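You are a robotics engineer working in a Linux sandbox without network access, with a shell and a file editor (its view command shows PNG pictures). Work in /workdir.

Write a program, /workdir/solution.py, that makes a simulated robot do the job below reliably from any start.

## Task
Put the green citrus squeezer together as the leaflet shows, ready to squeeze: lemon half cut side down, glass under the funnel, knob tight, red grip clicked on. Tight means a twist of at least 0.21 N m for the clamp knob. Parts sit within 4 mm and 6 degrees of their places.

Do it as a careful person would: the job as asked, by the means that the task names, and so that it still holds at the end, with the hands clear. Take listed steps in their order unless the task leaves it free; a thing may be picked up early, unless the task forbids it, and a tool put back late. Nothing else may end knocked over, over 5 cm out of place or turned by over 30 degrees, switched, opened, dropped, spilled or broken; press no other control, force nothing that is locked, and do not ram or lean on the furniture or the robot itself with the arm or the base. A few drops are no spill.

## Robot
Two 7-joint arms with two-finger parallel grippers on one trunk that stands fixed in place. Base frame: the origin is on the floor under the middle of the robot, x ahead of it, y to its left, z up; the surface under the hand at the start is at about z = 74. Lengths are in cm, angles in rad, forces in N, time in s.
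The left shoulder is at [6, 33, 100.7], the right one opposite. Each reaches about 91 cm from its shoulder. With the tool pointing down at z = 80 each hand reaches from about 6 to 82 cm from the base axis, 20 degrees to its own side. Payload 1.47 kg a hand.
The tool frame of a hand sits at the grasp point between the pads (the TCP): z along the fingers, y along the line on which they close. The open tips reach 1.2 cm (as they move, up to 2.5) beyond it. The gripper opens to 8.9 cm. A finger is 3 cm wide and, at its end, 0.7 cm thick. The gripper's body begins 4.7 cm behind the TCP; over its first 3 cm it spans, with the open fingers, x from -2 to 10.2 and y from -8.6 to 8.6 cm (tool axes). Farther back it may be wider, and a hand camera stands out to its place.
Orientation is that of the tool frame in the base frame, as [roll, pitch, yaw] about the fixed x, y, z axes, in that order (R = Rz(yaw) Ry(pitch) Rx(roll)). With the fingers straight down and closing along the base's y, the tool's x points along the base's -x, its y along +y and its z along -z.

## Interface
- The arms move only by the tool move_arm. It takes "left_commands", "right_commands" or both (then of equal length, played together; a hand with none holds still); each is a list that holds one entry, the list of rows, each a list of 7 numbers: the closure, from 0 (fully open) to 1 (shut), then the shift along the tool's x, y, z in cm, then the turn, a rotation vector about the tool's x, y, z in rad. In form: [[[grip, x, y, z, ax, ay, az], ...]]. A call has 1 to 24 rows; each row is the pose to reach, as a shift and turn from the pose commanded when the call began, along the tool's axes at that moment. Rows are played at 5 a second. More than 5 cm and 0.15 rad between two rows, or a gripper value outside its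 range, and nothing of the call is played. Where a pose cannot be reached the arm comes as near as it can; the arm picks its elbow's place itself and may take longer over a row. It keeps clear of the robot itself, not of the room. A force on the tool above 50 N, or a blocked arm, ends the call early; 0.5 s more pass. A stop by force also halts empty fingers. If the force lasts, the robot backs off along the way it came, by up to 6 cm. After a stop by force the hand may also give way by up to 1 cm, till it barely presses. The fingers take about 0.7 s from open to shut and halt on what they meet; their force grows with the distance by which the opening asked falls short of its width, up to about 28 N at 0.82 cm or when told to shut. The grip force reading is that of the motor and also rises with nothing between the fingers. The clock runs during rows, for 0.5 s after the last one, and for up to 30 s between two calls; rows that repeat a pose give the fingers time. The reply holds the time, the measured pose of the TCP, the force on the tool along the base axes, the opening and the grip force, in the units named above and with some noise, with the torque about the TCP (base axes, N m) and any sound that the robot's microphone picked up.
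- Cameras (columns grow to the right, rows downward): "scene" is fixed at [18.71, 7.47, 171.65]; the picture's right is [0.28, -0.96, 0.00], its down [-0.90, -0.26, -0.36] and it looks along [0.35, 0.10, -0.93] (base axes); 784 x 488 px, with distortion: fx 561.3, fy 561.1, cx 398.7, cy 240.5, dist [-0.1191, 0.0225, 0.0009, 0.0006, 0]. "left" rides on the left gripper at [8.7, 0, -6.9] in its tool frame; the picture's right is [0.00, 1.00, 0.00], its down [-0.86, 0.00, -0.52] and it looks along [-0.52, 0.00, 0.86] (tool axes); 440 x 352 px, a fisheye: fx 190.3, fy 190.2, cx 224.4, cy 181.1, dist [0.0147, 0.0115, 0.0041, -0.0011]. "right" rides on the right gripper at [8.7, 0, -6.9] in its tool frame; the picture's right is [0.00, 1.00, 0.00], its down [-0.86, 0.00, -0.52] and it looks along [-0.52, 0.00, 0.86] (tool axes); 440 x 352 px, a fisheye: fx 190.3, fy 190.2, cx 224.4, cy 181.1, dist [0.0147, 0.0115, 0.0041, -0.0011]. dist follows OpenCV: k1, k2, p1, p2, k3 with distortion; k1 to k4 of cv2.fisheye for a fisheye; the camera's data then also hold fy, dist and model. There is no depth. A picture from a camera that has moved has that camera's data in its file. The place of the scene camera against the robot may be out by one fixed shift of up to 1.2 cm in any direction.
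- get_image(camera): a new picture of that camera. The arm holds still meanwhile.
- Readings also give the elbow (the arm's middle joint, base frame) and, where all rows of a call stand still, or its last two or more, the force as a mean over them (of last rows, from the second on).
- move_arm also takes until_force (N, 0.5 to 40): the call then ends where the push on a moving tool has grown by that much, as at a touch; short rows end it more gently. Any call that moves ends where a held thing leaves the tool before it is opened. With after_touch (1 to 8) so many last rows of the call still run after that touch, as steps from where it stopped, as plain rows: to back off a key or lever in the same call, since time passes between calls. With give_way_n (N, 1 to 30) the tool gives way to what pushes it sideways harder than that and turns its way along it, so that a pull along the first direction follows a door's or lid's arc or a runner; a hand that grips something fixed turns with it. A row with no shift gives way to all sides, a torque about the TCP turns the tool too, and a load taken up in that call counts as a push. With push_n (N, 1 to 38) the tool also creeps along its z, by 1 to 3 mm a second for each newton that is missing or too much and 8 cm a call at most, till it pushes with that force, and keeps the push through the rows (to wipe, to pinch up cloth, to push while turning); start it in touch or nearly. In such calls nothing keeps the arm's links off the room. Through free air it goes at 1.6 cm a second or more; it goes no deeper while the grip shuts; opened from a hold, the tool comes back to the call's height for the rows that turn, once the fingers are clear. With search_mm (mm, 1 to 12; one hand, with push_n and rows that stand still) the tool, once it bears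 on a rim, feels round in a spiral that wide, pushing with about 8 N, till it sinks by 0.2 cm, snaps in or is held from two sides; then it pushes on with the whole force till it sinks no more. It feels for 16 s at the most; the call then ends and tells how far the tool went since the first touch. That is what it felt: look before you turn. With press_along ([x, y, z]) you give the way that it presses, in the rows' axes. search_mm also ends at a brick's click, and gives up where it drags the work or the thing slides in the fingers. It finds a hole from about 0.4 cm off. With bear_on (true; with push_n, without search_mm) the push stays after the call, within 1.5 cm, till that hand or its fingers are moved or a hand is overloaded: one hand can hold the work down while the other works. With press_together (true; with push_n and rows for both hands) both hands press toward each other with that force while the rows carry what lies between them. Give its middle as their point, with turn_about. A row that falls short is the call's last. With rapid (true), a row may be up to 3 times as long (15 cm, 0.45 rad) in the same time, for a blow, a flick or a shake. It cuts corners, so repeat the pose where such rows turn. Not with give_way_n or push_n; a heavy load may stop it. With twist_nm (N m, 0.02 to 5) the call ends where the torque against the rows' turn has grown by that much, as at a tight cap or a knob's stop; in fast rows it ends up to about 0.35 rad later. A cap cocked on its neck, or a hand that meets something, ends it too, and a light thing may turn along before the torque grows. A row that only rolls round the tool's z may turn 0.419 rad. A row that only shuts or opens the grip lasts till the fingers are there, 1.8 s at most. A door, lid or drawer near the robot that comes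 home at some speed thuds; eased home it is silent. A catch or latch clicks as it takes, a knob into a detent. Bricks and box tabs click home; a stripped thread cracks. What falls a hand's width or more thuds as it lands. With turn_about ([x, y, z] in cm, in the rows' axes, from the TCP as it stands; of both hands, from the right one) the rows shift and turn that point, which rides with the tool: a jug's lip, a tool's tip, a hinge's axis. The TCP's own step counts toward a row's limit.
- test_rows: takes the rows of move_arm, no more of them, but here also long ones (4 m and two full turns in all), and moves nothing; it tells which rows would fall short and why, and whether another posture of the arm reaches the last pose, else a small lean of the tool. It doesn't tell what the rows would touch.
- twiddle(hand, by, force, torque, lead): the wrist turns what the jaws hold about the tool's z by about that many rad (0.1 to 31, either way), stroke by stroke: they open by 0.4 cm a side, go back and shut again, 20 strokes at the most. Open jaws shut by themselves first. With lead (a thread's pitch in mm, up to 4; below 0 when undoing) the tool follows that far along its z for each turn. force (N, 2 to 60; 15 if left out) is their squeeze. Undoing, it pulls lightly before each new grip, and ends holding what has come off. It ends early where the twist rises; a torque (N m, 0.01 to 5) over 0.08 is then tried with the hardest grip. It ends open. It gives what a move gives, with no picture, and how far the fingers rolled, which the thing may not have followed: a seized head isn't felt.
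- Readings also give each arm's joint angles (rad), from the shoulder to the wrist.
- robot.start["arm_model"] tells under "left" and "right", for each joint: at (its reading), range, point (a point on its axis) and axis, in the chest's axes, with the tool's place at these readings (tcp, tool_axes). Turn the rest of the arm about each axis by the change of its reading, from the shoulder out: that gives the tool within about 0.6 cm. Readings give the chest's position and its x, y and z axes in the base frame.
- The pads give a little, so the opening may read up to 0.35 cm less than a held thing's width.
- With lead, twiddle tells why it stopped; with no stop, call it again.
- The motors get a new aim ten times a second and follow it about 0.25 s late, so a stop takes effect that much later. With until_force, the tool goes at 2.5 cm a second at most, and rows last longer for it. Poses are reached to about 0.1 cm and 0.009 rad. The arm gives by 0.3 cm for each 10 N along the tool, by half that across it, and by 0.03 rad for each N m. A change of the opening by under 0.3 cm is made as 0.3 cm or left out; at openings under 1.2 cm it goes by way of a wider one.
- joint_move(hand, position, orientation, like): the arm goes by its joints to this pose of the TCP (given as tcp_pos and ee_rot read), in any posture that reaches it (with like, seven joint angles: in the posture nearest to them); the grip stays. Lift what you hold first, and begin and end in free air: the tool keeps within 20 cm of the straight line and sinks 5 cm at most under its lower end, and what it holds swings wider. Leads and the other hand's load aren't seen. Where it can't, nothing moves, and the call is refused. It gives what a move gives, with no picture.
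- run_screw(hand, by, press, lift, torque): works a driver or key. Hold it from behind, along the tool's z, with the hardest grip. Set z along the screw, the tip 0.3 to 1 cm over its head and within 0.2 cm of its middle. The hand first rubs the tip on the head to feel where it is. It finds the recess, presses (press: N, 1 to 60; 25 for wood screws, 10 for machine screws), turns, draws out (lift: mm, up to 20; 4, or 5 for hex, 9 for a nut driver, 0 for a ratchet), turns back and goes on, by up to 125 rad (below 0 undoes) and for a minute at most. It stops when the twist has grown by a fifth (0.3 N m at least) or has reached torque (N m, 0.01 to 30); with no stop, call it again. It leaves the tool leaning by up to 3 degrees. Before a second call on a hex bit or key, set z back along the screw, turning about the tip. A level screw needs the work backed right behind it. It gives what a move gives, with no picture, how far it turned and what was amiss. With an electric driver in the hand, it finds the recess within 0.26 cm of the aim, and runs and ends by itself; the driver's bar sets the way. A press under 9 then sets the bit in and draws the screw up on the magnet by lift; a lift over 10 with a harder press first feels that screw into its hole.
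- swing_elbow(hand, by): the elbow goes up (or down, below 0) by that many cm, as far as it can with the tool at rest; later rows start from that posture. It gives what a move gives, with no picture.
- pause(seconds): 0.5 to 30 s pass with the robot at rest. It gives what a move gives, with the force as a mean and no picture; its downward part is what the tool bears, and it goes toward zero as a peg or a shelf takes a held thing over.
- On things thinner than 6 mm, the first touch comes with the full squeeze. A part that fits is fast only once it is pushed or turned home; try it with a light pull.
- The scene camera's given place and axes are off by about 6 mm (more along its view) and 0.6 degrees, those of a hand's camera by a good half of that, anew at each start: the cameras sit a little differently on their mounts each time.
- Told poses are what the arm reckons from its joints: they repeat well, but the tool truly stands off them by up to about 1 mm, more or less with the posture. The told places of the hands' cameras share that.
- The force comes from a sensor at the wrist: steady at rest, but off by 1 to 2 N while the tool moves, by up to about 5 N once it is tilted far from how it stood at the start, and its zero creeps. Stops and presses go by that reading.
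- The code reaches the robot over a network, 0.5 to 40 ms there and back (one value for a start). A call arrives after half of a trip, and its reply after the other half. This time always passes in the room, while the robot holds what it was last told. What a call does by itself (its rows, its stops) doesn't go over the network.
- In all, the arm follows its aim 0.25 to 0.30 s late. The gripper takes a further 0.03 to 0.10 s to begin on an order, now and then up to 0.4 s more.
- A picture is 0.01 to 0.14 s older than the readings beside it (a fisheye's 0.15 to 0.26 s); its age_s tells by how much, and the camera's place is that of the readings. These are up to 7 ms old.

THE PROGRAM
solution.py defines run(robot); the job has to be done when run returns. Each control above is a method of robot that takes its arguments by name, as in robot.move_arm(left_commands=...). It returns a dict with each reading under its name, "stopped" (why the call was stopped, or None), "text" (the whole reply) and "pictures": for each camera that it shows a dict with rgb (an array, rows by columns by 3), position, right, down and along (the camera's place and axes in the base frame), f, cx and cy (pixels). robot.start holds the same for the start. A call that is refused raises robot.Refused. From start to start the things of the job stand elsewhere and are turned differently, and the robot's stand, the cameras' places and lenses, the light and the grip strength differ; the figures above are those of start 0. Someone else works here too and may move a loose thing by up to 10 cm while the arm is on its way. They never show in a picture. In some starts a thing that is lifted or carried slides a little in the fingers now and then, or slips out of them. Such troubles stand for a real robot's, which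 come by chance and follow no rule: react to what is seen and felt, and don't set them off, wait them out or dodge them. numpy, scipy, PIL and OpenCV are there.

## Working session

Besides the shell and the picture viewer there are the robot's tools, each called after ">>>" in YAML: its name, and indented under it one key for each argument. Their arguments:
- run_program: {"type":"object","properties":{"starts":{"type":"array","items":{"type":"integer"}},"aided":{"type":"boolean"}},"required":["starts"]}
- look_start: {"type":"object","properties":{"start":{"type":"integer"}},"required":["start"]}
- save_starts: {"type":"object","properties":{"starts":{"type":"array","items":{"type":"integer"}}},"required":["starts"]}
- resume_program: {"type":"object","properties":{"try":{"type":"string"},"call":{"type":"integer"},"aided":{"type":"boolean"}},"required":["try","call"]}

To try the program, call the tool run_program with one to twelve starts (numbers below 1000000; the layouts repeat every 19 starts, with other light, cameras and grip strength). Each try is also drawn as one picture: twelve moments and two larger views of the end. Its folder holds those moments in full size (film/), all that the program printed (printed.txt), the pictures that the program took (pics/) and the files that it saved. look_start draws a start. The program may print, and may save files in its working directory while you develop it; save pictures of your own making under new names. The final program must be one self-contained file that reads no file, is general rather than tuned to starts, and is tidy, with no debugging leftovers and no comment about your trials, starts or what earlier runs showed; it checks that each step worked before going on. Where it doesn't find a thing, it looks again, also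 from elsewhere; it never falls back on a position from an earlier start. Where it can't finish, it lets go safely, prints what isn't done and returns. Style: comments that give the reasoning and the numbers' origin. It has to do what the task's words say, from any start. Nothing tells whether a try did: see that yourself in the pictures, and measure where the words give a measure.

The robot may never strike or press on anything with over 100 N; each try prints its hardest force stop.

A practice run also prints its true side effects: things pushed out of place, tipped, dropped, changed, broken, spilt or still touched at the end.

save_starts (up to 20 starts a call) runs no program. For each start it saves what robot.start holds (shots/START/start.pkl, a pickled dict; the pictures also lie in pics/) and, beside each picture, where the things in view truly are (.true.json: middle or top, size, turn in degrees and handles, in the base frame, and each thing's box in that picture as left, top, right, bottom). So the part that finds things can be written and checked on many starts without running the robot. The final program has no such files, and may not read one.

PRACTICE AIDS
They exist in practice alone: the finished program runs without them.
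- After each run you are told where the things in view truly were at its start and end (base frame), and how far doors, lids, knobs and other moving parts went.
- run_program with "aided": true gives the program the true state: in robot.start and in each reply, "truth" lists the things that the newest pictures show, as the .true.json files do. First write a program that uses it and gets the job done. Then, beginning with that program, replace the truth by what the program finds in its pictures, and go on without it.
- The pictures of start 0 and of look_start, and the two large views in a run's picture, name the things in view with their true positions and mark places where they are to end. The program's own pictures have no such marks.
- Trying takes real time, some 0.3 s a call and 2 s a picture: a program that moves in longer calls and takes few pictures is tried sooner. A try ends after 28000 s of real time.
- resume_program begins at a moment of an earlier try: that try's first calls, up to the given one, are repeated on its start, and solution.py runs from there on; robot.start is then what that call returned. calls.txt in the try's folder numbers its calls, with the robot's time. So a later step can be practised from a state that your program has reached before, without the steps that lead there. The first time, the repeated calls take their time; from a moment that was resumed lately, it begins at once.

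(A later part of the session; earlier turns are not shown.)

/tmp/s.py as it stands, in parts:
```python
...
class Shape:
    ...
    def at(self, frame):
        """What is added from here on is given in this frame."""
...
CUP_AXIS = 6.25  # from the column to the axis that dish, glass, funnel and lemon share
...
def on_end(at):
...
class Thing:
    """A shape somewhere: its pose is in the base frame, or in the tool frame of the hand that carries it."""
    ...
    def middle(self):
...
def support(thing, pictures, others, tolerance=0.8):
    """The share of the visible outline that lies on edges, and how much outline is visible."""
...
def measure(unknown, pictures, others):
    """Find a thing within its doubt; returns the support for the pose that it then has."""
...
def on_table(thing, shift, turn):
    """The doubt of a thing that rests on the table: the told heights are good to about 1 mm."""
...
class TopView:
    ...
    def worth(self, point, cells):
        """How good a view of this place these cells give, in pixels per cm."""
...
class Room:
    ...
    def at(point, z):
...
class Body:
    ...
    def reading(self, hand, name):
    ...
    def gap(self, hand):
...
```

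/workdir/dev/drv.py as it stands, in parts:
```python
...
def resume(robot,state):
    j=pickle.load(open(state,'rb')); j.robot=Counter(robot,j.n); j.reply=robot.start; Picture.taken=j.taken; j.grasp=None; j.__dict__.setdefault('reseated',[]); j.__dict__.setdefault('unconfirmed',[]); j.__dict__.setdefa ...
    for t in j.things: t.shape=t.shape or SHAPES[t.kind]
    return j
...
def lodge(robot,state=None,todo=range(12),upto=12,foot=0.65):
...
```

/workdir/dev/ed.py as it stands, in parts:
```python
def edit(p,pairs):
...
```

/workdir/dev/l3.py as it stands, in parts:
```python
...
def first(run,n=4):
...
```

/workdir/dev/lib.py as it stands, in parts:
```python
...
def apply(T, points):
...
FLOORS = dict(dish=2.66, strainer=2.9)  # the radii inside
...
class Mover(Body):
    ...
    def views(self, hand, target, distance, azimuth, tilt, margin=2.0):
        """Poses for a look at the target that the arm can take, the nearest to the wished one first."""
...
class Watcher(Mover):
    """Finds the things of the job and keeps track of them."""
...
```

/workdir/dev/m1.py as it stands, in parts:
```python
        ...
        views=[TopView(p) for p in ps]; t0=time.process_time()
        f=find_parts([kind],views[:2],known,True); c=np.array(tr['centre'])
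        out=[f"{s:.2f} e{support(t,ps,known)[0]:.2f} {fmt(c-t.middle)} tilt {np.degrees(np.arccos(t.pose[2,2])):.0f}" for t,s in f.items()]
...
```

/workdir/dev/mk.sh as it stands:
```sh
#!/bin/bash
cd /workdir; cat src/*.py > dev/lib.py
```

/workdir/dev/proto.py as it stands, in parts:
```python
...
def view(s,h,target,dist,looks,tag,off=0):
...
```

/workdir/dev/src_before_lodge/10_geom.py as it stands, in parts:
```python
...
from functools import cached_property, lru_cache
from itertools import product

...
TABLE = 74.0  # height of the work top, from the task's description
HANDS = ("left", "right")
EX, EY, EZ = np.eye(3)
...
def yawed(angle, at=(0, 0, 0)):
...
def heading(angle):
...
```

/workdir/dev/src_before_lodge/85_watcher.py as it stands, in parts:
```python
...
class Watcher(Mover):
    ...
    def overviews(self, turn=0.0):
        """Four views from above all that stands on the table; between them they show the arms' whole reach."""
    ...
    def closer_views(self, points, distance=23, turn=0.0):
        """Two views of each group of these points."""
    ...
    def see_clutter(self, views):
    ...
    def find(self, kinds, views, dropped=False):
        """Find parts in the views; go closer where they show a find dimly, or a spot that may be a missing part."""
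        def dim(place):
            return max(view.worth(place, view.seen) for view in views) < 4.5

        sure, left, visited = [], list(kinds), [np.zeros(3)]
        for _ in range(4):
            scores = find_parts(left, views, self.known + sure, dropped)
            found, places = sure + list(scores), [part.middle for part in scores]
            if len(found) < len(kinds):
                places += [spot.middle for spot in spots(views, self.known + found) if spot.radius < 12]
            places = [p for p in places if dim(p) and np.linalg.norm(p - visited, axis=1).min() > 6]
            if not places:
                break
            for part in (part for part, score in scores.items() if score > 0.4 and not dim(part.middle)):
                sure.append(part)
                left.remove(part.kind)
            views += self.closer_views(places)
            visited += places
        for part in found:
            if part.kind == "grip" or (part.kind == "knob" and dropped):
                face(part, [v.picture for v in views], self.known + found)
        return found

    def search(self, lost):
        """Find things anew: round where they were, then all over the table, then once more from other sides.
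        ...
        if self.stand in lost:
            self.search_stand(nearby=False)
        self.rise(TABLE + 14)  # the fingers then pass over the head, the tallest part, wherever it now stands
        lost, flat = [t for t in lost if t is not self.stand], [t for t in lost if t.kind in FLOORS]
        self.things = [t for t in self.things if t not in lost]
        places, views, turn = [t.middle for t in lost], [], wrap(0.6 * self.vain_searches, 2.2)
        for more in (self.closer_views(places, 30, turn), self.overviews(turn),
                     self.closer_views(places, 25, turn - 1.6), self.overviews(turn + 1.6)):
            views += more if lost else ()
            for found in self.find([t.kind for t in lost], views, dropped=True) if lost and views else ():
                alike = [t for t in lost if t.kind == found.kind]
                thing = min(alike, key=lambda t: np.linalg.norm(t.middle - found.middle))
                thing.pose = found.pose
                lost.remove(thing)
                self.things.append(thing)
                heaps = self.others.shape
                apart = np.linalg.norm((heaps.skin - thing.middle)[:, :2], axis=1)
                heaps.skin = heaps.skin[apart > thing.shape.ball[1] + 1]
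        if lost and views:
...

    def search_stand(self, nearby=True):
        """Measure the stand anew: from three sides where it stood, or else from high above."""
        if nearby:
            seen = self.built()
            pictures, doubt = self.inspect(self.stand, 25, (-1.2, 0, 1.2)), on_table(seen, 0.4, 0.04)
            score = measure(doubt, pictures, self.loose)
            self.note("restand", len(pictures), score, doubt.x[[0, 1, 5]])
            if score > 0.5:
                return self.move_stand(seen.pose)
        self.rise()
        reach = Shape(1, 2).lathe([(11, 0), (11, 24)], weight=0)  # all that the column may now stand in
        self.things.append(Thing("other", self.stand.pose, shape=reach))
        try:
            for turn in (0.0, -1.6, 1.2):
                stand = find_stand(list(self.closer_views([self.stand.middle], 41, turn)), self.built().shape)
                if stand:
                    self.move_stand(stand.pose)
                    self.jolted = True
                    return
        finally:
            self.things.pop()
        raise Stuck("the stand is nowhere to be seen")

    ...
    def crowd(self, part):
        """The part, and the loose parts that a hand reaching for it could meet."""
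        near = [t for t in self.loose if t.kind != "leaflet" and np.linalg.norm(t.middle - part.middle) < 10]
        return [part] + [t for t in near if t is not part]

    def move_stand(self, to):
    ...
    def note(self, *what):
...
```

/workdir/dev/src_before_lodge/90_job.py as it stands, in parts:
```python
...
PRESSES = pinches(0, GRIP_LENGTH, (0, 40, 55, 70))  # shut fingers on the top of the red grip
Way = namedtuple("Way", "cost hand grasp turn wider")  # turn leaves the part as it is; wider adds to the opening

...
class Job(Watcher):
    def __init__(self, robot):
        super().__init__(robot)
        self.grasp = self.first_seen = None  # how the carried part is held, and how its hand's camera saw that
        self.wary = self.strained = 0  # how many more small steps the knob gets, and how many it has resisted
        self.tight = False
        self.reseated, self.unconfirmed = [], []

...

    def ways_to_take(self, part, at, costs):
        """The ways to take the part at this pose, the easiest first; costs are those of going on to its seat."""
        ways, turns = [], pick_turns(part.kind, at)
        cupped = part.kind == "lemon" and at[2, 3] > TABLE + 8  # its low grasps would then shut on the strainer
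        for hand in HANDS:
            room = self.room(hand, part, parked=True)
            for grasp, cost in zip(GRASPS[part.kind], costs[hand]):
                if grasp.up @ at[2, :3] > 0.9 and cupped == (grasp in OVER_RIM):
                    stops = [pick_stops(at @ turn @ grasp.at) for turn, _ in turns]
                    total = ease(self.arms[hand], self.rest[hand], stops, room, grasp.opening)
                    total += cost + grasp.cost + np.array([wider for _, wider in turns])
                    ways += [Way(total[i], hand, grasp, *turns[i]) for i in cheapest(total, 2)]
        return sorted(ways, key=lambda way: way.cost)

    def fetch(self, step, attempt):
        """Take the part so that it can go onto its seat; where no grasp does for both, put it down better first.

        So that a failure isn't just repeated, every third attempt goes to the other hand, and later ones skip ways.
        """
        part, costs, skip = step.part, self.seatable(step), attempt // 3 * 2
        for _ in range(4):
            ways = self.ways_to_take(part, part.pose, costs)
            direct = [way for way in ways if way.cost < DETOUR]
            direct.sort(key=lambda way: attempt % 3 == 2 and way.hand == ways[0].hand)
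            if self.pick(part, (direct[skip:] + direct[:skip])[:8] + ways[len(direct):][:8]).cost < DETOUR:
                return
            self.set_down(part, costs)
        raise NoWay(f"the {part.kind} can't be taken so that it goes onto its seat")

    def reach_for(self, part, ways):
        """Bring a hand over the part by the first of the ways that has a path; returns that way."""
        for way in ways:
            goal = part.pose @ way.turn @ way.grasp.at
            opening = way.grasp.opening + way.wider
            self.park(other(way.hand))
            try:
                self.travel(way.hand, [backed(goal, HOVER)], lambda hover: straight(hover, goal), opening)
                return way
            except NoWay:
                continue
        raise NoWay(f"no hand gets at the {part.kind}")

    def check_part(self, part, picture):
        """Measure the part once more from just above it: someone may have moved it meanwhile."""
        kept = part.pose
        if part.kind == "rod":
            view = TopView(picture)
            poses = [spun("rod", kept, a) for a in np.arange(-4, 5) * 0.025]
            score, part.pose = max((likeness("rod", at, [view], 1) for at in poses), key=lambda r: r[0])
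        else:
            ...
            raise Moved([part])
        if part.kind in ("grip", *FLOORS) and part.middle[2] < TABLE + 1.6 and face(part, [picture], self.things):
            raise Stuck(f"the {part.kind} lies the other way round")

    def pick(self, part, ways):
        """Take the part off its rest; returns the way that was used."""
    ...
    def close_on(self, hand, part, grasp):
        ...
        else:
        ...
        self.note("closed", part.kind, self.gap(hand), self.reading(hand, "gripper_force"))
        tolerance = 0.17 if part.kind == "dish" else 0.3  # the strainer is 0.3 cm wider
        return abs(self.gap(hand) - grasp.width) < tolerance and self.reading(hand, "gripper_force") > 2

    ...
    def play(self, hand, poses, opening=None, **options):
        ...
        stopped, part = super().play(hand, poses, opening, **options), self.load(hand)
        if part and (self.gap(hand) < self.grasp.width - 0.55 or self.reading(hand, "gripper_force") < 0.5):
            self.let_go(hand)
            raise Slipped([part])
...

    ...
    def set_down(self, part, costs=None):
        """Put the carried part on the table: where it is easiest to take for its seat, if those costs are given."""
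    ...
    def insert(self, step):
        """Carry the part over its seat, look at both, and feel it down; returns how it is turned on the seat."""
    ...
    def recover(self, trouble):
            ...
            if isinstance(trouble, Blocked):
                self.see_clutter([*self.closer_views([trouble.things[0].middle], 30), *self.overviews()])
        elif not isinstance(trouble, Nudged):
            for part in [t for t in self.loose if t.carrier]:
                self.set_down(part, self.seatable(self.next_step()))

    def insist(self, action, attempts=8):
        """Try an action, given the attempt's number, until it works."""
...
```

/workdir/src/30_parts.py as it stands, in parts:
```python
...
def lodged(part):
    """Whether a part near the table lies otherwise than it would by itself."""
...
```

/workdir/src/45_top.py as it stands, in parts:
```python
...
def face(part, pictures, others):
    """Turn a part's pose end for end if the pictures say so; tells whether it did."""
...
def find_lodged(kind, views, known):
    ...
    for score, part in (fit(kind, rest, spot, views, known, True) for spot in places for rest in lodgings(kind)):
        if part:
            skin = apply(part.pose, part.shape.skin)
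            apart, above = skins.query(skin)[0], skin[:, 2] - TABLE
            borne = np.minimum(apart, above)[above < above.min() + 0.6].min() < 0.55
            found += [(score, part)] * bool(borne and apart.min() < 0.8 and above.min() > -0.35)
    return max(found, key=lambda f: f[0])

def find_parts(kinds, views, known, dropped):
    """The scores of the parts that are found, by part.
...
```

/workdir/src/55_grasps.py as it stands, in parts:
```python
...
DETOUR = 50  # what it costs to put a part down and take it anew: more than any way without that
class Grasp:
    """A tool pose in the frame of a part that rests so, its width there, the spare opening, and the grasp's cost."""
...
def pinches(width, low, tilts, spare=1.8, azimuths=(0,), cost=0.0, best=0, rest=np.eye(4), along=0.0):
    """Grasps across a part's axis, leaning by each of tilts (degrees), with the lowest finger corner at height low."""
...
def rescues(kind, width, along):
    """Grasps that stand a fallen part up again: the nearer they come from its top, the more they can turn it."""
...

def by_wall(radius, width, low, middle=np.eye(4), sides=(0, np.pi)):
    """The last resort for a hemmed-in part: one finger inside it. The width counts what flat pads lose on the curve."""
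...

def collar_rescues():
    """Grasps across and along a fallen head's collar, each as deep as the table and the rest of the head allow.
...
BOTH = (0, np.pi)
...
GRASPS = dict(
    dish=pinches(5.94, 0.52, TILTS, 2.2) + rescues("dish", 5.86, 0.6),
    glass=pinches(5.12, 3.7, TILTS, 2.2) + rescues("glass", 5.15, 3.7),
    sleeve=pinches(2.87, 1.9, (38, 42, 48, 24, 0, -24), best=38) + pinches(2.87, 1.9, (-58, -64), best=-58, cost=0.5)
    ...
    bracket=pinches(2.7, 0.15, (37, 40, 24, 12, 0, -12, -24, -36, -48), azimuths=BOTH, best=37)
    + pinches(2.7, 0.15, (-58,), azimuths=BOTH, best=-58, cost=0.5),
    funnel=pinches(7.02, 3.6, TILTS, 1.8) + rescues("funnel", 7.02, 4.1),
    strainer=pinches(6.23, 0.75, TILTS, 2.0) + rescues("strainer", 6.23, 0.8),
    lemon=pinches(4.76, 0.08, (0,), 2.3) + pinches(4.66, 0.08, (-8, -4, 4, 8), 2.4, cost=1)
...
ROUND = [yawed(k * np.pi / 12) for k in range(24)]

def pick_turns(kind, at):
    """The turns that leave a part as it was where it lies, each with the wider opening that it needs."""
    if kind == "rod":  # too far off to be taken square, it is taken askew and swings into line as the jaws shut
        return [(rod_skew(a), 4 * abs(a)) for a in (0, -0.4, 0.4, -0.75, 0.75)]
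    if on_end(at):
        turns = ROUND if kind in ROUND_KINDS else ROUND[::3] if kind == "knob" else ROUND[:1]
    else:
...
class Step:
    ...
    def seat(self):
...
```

```bash
cd /workdir && python3 - <<'E'
import sys; sys.path.insert(0,'dev')
from ed import edit
s=open('src/55_grasps.py').read()
a=s.index('def by_wall('); b=s.index('def collar_rescues(')
s=s[:a]+'''def by_wall(radius, width, low, middle=0.0, sides=(0,)):
    """The last resort for a hemmed-in part: one finger inside it. The width counts the pads' chord across the curve."""
    return [Grasp(np.eye(4), yawed(angle, middle * EX + radius * heading(angle + np.pi / 2)) @ pinch.at, width, 1.8,
                  2.5 * DETOUR + pinch.cost) for angle in sides for pinch in pinches(width, low, (0, 20), azimuths=BOTH)]


'''+s[b:]
open('src/55_grasps.py','w').write(s)
edit('src/55_grasps.py',[
("""rescues("dish", 5.86, 0.6),""","""rescues("dish", 5.86, 0.6) + by_wall(2.6, 0.65, 0.45),"""),
("""rescues("glass", 5.15, 3.7),""","""rescues("glass", 5.15, 3.7) + by_wall(2.15, 0.95, 4.4),"""),
("""azimuths=BOTH, best=-58, cost=0.5),
    funnel""","""azimuths=BOTH, best=-58, cost=0.5)
    + by_wall(3.4, 0.9, 0.5, CUP_AXIS, np.radians((-200, -180, -135, -90, -45, 0, 20))),
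    funnel"""),
("""rescues("funnel", 7.02, 4.1),""","""rescues("funnel", 7.02, 4.1) + by_wall(3.1, 0.8, 3.2),"""),
("""rescues("strainer", 6.23, 0.8),""","""rescues("strainer", 6.23, 0.8) + by_wall(2.8, 0.6, 0.5),"""),
("""def pick_turns(kind, at):
    \"\"\"The turns that leave a part as it was where it lies, each with the wider opening that it needs.\"\"\"
""","""def pick_turns(kind, at, anyhow):
    \"\"\"The turns that leave a part as it was where it lies, each with the wider opening that it needs.\"\"\"
"""),
("""    if on_end(at):
        turns = ROUND if""","""    if on_end(at) or anyhow:
        turns = ROUND if"""),
])
edit('src/85_watcher.py',[
("""            views += more if lost else ()
            for found""","""            views += more if lost else ()
            self.follow_shoves(views)
            for found"""),
("""    def search_stand(self""","""    def follow_shoves(self, views):
        \"\"\"A part that falls may shove its neighbours by a cm or two.\"\"\"
        for thing in (t for t in self.loose if t.kind != "leaflet" and t.carrier is None):
            seen, others = Thing(thing.kind, thing.pose), [t for t in self.things if t is not thing]
            pictures = [view.picture for view in views if view.worth(thing.middle, view.seen) > 4.5]
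            before = support(seen, pictures, others)[0]
            if len(pictures) > 1 and measure(on_table(seen, 0.9, 0.2), pictures, others) > max(0.45, 1.5 * before):
                self.note("SHOVED", thing.kind, before, seen.middle - thing.middle)
                thing.pose = seen.pose

    def search_stand(self"""),
("""            places = [p for p in places if dim(p) and np.linalg.norm(p - visited, axis=1).min() > 6]
""","""            places = list(filter(dim, places)) + [part.middle for part in scores if lodged(part)]
            places = [p for p in places if np.linalg.norm(p - visited, axis=1).min() > 6]
"""),
("""            for part in (part for part, score in scores.items() if score > 0.4 and not dim(part.middle)):
""","""            for part in (p for p, score in scores.items() if score > 0.4 and not dim(p.middle) and not lodged(p)):
"""),
("""            views += self.closer_views(places)
""","""            views += self.closer_views(places, turn=-1.0 * dropped)
"""),
])
edit('src/90_job.py',[
("""    def ways_to_take(self, part, at, costs):
        \"\"\"The ways to take the part at this pose, the easiest first; costs are those of going on to its seat.\"\"\"
        ways, turns = [], pick_turns(part.kind, at)
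""","""    def ways_to_take(self, part, at, costs, anyhow=False):
        \"\"\"The ways to take the part at this pose, the easiest first; costs are those of going on to its seat.

        Anyhow, grasps also serve that were meant for a part that leans by up to 60 degrees more or less.
        \"\"\"
        ways, turns = [], pick_turns(part.kind, at, anyhow)
"""),
("if grasp.up @ at[2, :3] > 0.9 and","if grasp.up @ at[2, :3] > (0.5 if anyhow else 0.9) and"),
("""            ways = self.ways_to_take(part, part.pose, costs)
            direct =""","""            ways = [] if lodged(part) else self.ways_to_take(part, part.pose, costs)
            ways = ways or self.ways_to_take(part, part.pose, NO_SEAT, anyhow=True)
            direct ="""),
("""    def reach_for(self""","""    def make_room(self, part):
        \"\"\"Put the nearest of the part's neighbours aside that a hand gets at; the part may then settle anew.\"\"\"
        for neighbour in self.crowd(part)[1:]:
            ways = self.ways_to_take(neighbour, neighbour.pose, NO_SEAT, anyhow=lodged(neighbour))
            if ways:
                self.pick(neighbour, ways[:8])
                self.set_down(neighbour)
                return self.search([part])

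    def reach_for(self"""),
("""Way = namedtuple(""","""NO_SEAT = dict.fromkeys(HANDS, repeat(DETOUR))  # costs for a part that is to be put down again in any case
Way = namedtuple("""),
("""part.middle[2] < TABLE + 1.6 and face""","""part.middle[2] < TABLE + 1.6 and not lodged(part) and face"""),
("""tolerance = 0.17 if part.kind == "dish" else 0.3""","""tolerance = 0.17 if part.kind == "dish" and grasp.width > 5 else 0.3"""),
("""        if part and (self.gap(hand) < self.grasp.width - 0.55 or self.reading(hand, "gripper_force") < 0.5):
""","""        if part and (self.gap(hand) < max(self.grasp.width - 0.55, 0.3) or self.reading(hand, "gripper_force") < 0.5):
"""),
("""                self.see_clutter([*self.closer_views([trouble.things[0].middle], 30), *self.overviews()])
""","""                self.see_clutter([*self.closer_views([trouble.things[0].middle], 30), *self.overviews()])
                self.barred.append(trouble.things[0])
                if self.barred.count(trouble.things[0]) > 1:
                    self.make_room(trouble.things[0])
"""),
("self.reseated, self.unconfirmed = [], []","self.reseated, self.barred, self.unconfirmed = [], [], []"),
("def insist(self, action, attempts=8):","def insist(self, action, attempts=10):"),
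])
edit('src/85_watcher.py',[
("""        return [part] + [t for t in near if t is not part]
""","""        return sorted({part, *near}, key=lambda t: np.linalg.norm(t.middle - part.middle))
"""),
("""        \"\"\"The part, and the loose parts that a hand reaching for it could meet.\"\"\"""","""        \"\"\"The part, and the loose parts that a hand reaching for it could meet, the nearest first.\"\"\""""),
])
edit('dev/drv.py',[("j.__dict__.setdefault('reseated',[]);","j.__dict__.setdefault('reseated',[]); j.__dict__.setdefault('barred',[]);")])
E
grep -n "^from\|^import" src/10_geom.py; sed -i 's/^from itertools import product/from itertools import product, repeat/' src/10_geom.py; dev/mk.sh; python3 dev/build.py /tmp/s.py; python3 dev/lint.py /tmp/s.py; export OMP_NUM_THREADS=1 OPENBLAS_NUM_THREADS=1; python3 dev/m1.py '081_*' x
```

```text
8:from collections import defaultdict, namedtuple
9:from functools import cached_property, lru_cache
10:from itertools import product
12:import cv2
13:import numpy as np
14:from numpy.linalg import inv
15:from scipy import ndimage
16:from scipy.optimize import linear_sum_assignment
17:from scipy.spatial import cKDTree
18:from scipy.spatial.transform import Rotation
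2719 lines 135
attrs set()
1450                   2.5 * DETOUR + pinch.cost) for angle in sides for pinch in pinches(width, low, (0, 20), azimuths=BOTH)]
2239         if part.kind in ("grip", *FLOORS) and part.middle[2] < TABLE + 1.6 and not lodged(part) and face(part, [picture], self.things):
200 lemon 4 z 2.8 41 | ['0.54 e0.73 [0.57 -0.66 1.59] tilt 169'] cpu 17
200 bracket 4 z 2.6 5 | ['0.35 e0.71 [0.09 0.09 0.02] tilt 3'] cpu 4
200 dish 4 z 1.5 18 | ['0.54 e0.70 [0.05 0.05 -0.22] tilt 18'] cpu 5
200 funnel 4 z 3.6 0 | ['0.47 e0.59 [0.06 0.06 -0.26] tilt 0'] cpu 5
200 strainer 4 z 2.1 26 | ['0.43 e0.71 [0.05 0.02 -0.23] tilt 27'] cpu 5
200 head 4 z 4.1 0 | ['0.58 e0.60 [0.07 0.13 0.03] tilt 0'] cpu 9
203 lemon 4 z 2.7 33 | ['0.63 e0.80 [-0.01 0.93 0.09] tilt 30'] cpu 18
203 funnel 4 z 2.4 53 | ['0.43 e0.43 [-0.05 -0.11 0.07] tilt 53'] cpu 10
203 bracket 4 z 1.5 11 | ['0.46 e0.66 [0.04 -0.07 -0.03] tilt 11'] cpu 4
203 grip 4 z 2.6 90 | ['0.56 e0.71 [-0.05 -0.13 -0.12] tilt 89'] cpu 1
203 rod 4 z 0.7 92 | [] cpu 1
142 bracket 2 z 2.0 12 | ['0.36 e0.65 [-0.07 0.13 -0.15] tilt 12'] cpu 2
144 dish 2 z 2.5 0 | ['0.44 e0.68 [-0.05 0.03 -0.02] tilt 1'] cpu 5
146 funnel 4 z 2.5 53 | ['0.37 e0.50 [-0.06 -0.09 0.15] tilt 53'] cpu 7
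```

```bash
cd /workdir && python3 - <<'E'
import sys; sys.path.insert(0,'dev')
from ed import edit
edit('src/45_top.py',[
("""        if part:
            skin = apply(part.pose, part.shape.skin)
            apart, above = skins.query(skin)[0], skin[:, 2] - TABLE
            borne = np.minimum(apart, above)[above < above.min() + 0.6].min() < 0.55
            found += [(score, part)] * bool(borne and apart.min() < 0.8 and above.min() > -0.35)
""","""        if part:  # its lowest end has to rest on something
            skin = apply(part.pose, part.shape.skin)
            lowest = skin[:, 2].min()
            if abs(lowest - TABLE) < 0.45 or skins.query(skin[skin[:, 2] < lowest + 0.6])[0].min() < 0.55:
                found.append((score, part))
"""),
])
edit('src/55_grasps.py',[("""    return [Grasp(np.eye(4), yawed(angle, middle * EX + radius * heading(angle + np.pi / 2)) @ pinch.at, width, 1.8,
                  2.5 * DETOUR + pinch.cost) for angle in sides for pinch in pinches(width, low, (0, 20), azimuths=BOTH)]
""","""    walls = [yawed(angle, middle * EX + radius * heading(angle + np.pi / 2)) for angle in sides]
    return [Grasp(np.eye(4), wall @ pinch.at, width, 1.8, 2.5 * DETOUR + pinch.cost)
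            for wall, pinch in product(walls, pinches(width, low, (0, 20), azimuths=BOTH))]
""")])
edit('src/90_job.py',[("""        if part.kind in ("grip", *FLOORS) and part.middle[2] < TABLE + 1.6 and not lodged(part) and face(part, [picture], self.things):
""","""        flat = part.middle[2] < TABLE + 1.6 and not lodged(part)
        if part.kind in ("grip", *FLOORS) and flat and face(part, [picture], self.things):
""")])
edit('dev/m1.py',[("""        f=find_parts(""","""        class W: things=known; loose=[t for t in known if t.kind not in('stand',)]; note=lambda *a:print('   ',*map(fmt,a))
        Watcher.follow_shoves(W,views[:2])
        f=find_parts(""")])
E
dev/mk.sh; export OMP_NUM_THREADS=1 OPENBLAS_NUM_THREADS=1; python3 dev/m1.py '081_*'
```

```text
200 lemon 4 z 2.8 41 | ['0.66 e0.85 [0.16 -0.05 0.17] tilt 43'] cpu 18
200 bracket 4 z 2.6 5 | ['0.35 e0.71 [0.09 0.09 0.02] tilt 3'] cpu 4
200 dish 4 z 1.5 18 | ['0.54 e0.70 [0.05 0.05 -0.22] tilt 18'] cpu 5
200 funnel 4 z 3.6 0 | ['0.47 e0.59 [0.06 0.06 -0.26] tilt 0'] cpu 6
    SHOVED grip 0.29 [0.32 0.21 0.02]
200 strainer 4 z 2.1 26 | ['0.43 e0.71 [0.05 0.02 -0.23] tilt 27'] cpu 5
    SHOVED knob 0.26 [0.43 -0.02 0.00]
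200 head 4 z 4.1 0 | ['0.58 e0.60 [0.07 0.13 0.03] tilt 0'] cpu 10
203 lemon 4 z 2.7 33 | ['0.63 e0.80 [-0.01 0.93 0.09] tilt 30'] cpu 17
203 funnel 4 z 2.4 53 | ['0.43 e0.43 [-0.05 -0.11 0.07] tilt 53'] cpu 10
203 bracket 4 z 1.5 11 | ['0.46 e0.66 [0.04 -0.07 -0.03] tilt 11'] cpu 4
    SHOVED rod 0.31 [0.29 0.12 -0.01]
203 grip 4 z 2.6 90 | ['0.56 e0.71 [-0.05 -0.13 -0.12] tilt 89'] cpu 1
    SHOVED dish 0.51 [-0.17 -0.09 0.00]
    SHOVED strainer 0.20 [-0.31 -1.42 -0.00]
203 rod 4 z 0.7 92 | ['0.48 e0.38 [-0.07 -0.04 0.02] tilt 92'] cpu 2
```

```bash
cd /workdir && cat > dev/mklodge.sh <<'E'
#!/bin/bash
cd /workdir; dev/mk.sh
cat > solution.py <<EOT
import os
os.environ['OMP_NUM_THREADS']=os.environ['OPENBLAS_NUM_THREADS']='1'
import sys; sys.path.insert(0,'/workdir/dev')
from drv import *
def run(robot): lodge(robot,$1)
EOT
E
chmod +x dev/mklodge.sh; dev/mklodge.sh "None,[0,1,2,3,4,5,6,7,9,10,11]"; python3 -c "import solution"
```

```text
(no output)
```

>>> run_program:
  starts: [201,202,204,205]
  aided: true

```text
start 201: the program ran to its end; ended at 1015 s after 373 calls; force stops 0; side effects: none; picture: runs/082_start201/film.png
truly, at the start (base frame, cm): squeezer stand middle [50.5, 7.8, 85.8], turned -83.0 degrees; drip dish middle [39.5, 20.8, 74.7], turned 75.0 degrees; juice glass middle [36.1, 36.7, 76.8], turned 166.0 degrees; spacer sleeve middle [38.8, -0.8, 76.4], turned 98.0 degrees; spacer sleeve middle [53.2, 29.0, 76.4], turned -43.0 degrees; funnel bracket middle [66.4, 33.6, 74.9], turned 129.0 degrees; juice funnel middle [66.6, 14.4, 76.2], turned 85.0 degrees; round strainer middle [45.7, -6.6, 74.8], turned -94.0 degrees; small lemon half middle [56.6, -21.0, 75.7], turned -48.0 degrees; squeezer head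 middle [57.8, -9.2, 78.1], turned 122.0 degrees; lever rod middle [66.5, -26.0, 74.7], turned 92.0 degrees; clamp knob middle [45.7, -15.1, 75.0], turned 113.0 degrees; lever grip middle [34.6, -16.0, 75.2], turned -173.0 degrees; crank knob middle [41.2, 50.5, 75.6], turned -90.0 degrees
truly, at the end (base frame, cm): squeezer stand middle [50.5, 7.8, 85.8], turned -83.0 degrees; drip dish middle [49.0, 7.7, 76.1], turned 130.0 degrees; juice glass middle [49.0, 7.6, 78.5], turned -155.0 degrees; spacer sleeve middle [55.2, 8.3, 81.2], turned 126.0 degrees; spacer sleeve middle [53.2, 29.0, 76.4], turned -43.0 degrees; funnel bracket middle [47.0, -0.5, 75.7], turned -122.0 degrees; juice funnel middle [66.6, 14.4, 76.2], turned 85.0 degrees; round strainer middle [45.7, -6.8, 74.8], turned -94.0 degrees; small lemon half middle [56.6, -21.0, 75.7], turned -48.0 degrees; squeezer head middle [57.8, -9.2, 78.1], turned 122.0 degrees; lever rod middle [66.5, -26.0, 74.7], turned 92.0 degrees; clamp knob middle [45.7, -15.1, 75.0], turned 113.0 degrees; lever grip middle [34.6, -16.0, 75.2], turned -173.0 degrees; crank knob middle [41.2, 50.5, 75.6], turned -90.0 degrees; mill paddle middle [40.2, 61.0, 78.7], turned -90.0 degrees; crown nut middle [50.2, 50.5, 74.8], turned -90.0 degrees
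STUCK 3bracket 371 the bracket not where expected dish:82 glass:64 sleeve:56

start 202: the program ran to its end; ended at 2740 s after 1103 calls; force stops 0; side effects: none; picture: runs/082_start202/film.png
truly, at the start (base frame, cm): squeezer stand middle [49.3, -8.6, 85.8], turned -101.0 degrees; drip dish middle [64.7, 0.7, 74.7], turned 78.0 degrees; juice glass middle [43.6, 25.3, 76.8], turned 89.0 degrees; spacer sleeve middle [71.4, 1.7, 76.4], turned -4.0 degrees; spacer sleeve middle [36.8, 25.1, 76.4], turned 135.0 degrees; funnel bracket middle [58.8, 33.7, 74.9], turned -47.0 degrees; juice funnel middle [64.4, 11.5, 76.2], turned 76.0 degrees; round strainer middle [75.8, -26.4, 74.8], turned -128.0 degrees; small lemon half middle [45.5, -30.9, 75.7], turned -66.0 degrees; squeezer head middle [48.2, 9.4, 78.1], turned 96.0 degrees; lever rod middle [64.0, -26.7, 74.7], turned 128.0 degrees; clamp knob middle [71.8, -34.1, 75.0], turned -87.0 degrees; lever grip middle [70.9, -16.0, 75.2], turned 66.0 degrees; crank knob middle [46.2, 45.5, 75.6], turned -90.0 degrees; crown nut middle [55.2, 45.5, 74.8], turned -90.0 degrees; cup deck middle [60.7, -75.8, 75.7], turned -90.0 degrees
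truly, at the end (base frame, cm): squeezer stand middle [49.3, -8.6, 85.8], turned -101.0 degrees; drip dish middle [47.9, -8.3, 76.1], turned 154.0 degrees; juice glass middle [47.8, -8.4, 78.5], turned 8.0 degrees; spacer sleeve middle [53.9, -9.5, 87.8], turned 10.0 degrees; funnel bracket middle [49.6, -8.6, 84.5], turned -101.0 degrees; juice funnel middle [47.8, -8.3, 84.4], turned 4.0 degrees; round strainer middle [47.9, -8.4, 86.7], turned -95.0 degrees; small lemon half middle [47.9, -8.3, 87.8], turned 158.0 degrees; squeezer head middle [50.0, -9.3, 94.3], turned -101.0 degrees; lever rod middle [50.9, -12.0, 101.0], turned -26.0 degrees; clamp knob middle [53.9, -9.5, 97.2], turned -4.0 degrees; lever grip middle [53.1, -12.5, 106.8], turned -3.0 degrees; mill paddle middle [45.2, 56.0, 78.7], turned -90.0 degrees; crank knob middle [46.2, 45.5, 75.6], turned -90.0 degrees; thumb nut middle [55.2, 52.0, 74.6], turned -90.0 degrees; crown nut middle [55.2, 45.5, 74.8], turned -90.0 degrees
DONE dish:83 glass:62 sleeve:59 bracket:75 funnel:78 strainer:103 lemon:98 sleeve:70 head:23 knob:234 rod:72 grip:76

start 204: the program ran to its end; ended at 1800 s after 692 calls; force stops 0; side effects: none; picture: runs/082_start204/film.png
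truly, at the start (base frame, cm): squeezer stand middle [66.8, 4.4, 85.8], turned -97.0 degrees; drip dish middle [47.0, 16.0, 74.7], turned -110.0 degrees; juice glass middle [36.1, 32.1, 76.8], turned -49.0 degrees; spacer sleeve middle [48.8, 8.0, 76.4], turned 166.0 degrees; spacer sleeve middle [54.7, -0.5, 76.4], turned 71.0 degrees; funnel bracket middle [50.1, 29.6, 74.9], turned 58.0 degrees; juice funnel middle [35.5, 16.8, 76.2], turned -147.0 degrees; round strainer middle [67.8, -9.9, 74.8], turned -92.0 degrees; small lemon half middle [51.9, -21.2, 75.7], turned 121.0 degrees; squeezer head middle [45.9, -10.7, 78.1], turned 116.0 degrees; lever rod middle [61.3, -23.1, 74.7], turned 70.0 degrees; clamp knob middle [46.4, 0.7, 75.0], turned 47.0 degrees; lever grip middle [43.1, -20.0, 75.2], turned -45.0 degrees; crank knob middle [41.2, 50.5, 75.6], turned -90.0 degrees
truly, at the end (base frame, cm): squeezer stand middle [66.8, 4.4, 85.8], turned -97.0 degrees; drip dish middle [65.4, 4.6, 76.1], turned 8.0 degrees; juice glass middle [65.4, 4.6, 78.5], turned -42.0 degrees; spacer sleeve middle [71.5, 3.7, 81.2], turned -67.0 degrees; spacer sleeve middle [39.0, -21.6, 75.5], turned 48.0 degrees; funnel bracket middle [67.1, 4.3, 84.4], turned -97.0 degrees; juice funnel middle [65.3, 4.5, 84.2], turned 87.0 degrees; round strainer middle [65.1, 4.5, 86.6], turned 141.0 degrees; small lemon half middle [36.4, -28.6, 76.0], turned 174.0 degrees; squeezer head middle [45.9, -10.7, 78.1], turned 116.0 degrees; lever rod middle [61.3, -23.1, 74.7], turned 70.0 degrees; clamp knob middle [46.8, 0.7, 75.0], turned 49.0 degrees; lever grip middle [41.9, -16.2, 75.2], turned -73.0 degrees; crank knob middle [41.2, 50.5, 75.6], turned -90.0 degrees; mill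 paddle middle [40.2, 61.0, 78.7], turned -90.0 degrees; crown nut middle [50.2, 50.5, 74.8], turned -90.0 degrees
STUCK 6lemon 690 the lemon not where expected dish:73 glass:88 sleeve:46 bracket:47 funnel:72 strainer:111

start 205: the program ran to its end; ended at 4144 s after 1555 calls; force stops 1, the hardest at 50 N; side effects: squeezer grip on the floor; picture: runs/082_start205/film.png
truly, at the start (base frame, cm): squeezer stand middle [65.6, -5.0, 85.8], turned -160.0 degrees; drip dish middle [57.2, 9.8, 74.7], turned 3.0 degrees; juice glass middle [47.9, 17.4, 76.8], turned -167.0 degrees; spacer sleeve middle [47.9, -13.6, 76.4], turned -174.0 degrees; spacer sleeve middle [49.6, 33.0, 76.4], turned 1.0 degrees; funnel bracket middle [61.2, 30.9, 74.9], turned 55.0 degrees; juice funnel middle [70.6, 10.6, 76.2], turned -79.0 degrees; round strainer middle [65.8, -25.6, 74.8], turned 132.0 degrees; small lemon half middle [47.4, -1.8, 75.7], turned -3.0 degrees; squeezer head middle [47.5, -25.9, 78.1], turned 170.0 degrees; lever rod middle [73.6, -24.5, 74.7], turned 84.0 degrees; clamp knob middle [56.4, -18.5, 75.0], turned -165.0 degrees; lever grip middle [38.5, -27.1, 75.2], turned -1.0 degrees
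truly, at the end (base frame, cm): squeezer stand middle [65.5, -5.1, 85.8], turned -161.0 degrees; drip dish middle [64.9, -3.8, 76.1], turned 106.0 degrees; juice glass middle [65.0, -3.6, 78.5], turned -19.0 degrees; spacer sleeve middle [67.0, -9.6, 81.2], turned -113.0 degrees; spacer sleeve middle [67.0, -9.6, 87.8], turned -37.0 degrees; funnel bracket middle [65.5, -5.5, 84.5], turned -160.0 degrees; juice funnel middle [64.9, -3.7, 84.4], turned 72.0 degrees; round strainer middle [64.9, -3.6, 86.7], turned -118.0 degrees; small lemon half middle [68.0, 1.8, 76.8], turned -144.0 degrees; squeezer head middle [65.2, -6.1, 94.3], turned -161.0 degrees; lever rod middle [63.4, -8.3, 101.0], turned -25.0 degrees; clamp knob middle [67.0, -9.6, 97.2], turned 66.0 degrees; mill paddle middle [45.2, 56.0, 78.7], turned -90.0 degrees; crank knob middle [46.2, 45.5, 75.6], turned -90.0 degrees; thumb nut middle [55.2, 52.0, 74.6], turned -90.0 degrees; crown nut middle [55.2, 45.5, 74.8], turned -90.0 degrees
STUCK 11grip 1553 the grip is nowhere to be seen dish:88 glass:70 sleeve:47 bracket:103 funnel:126 strainer:378 lemon:157 sleeve:64 head:22 knob:281 rod:79
```

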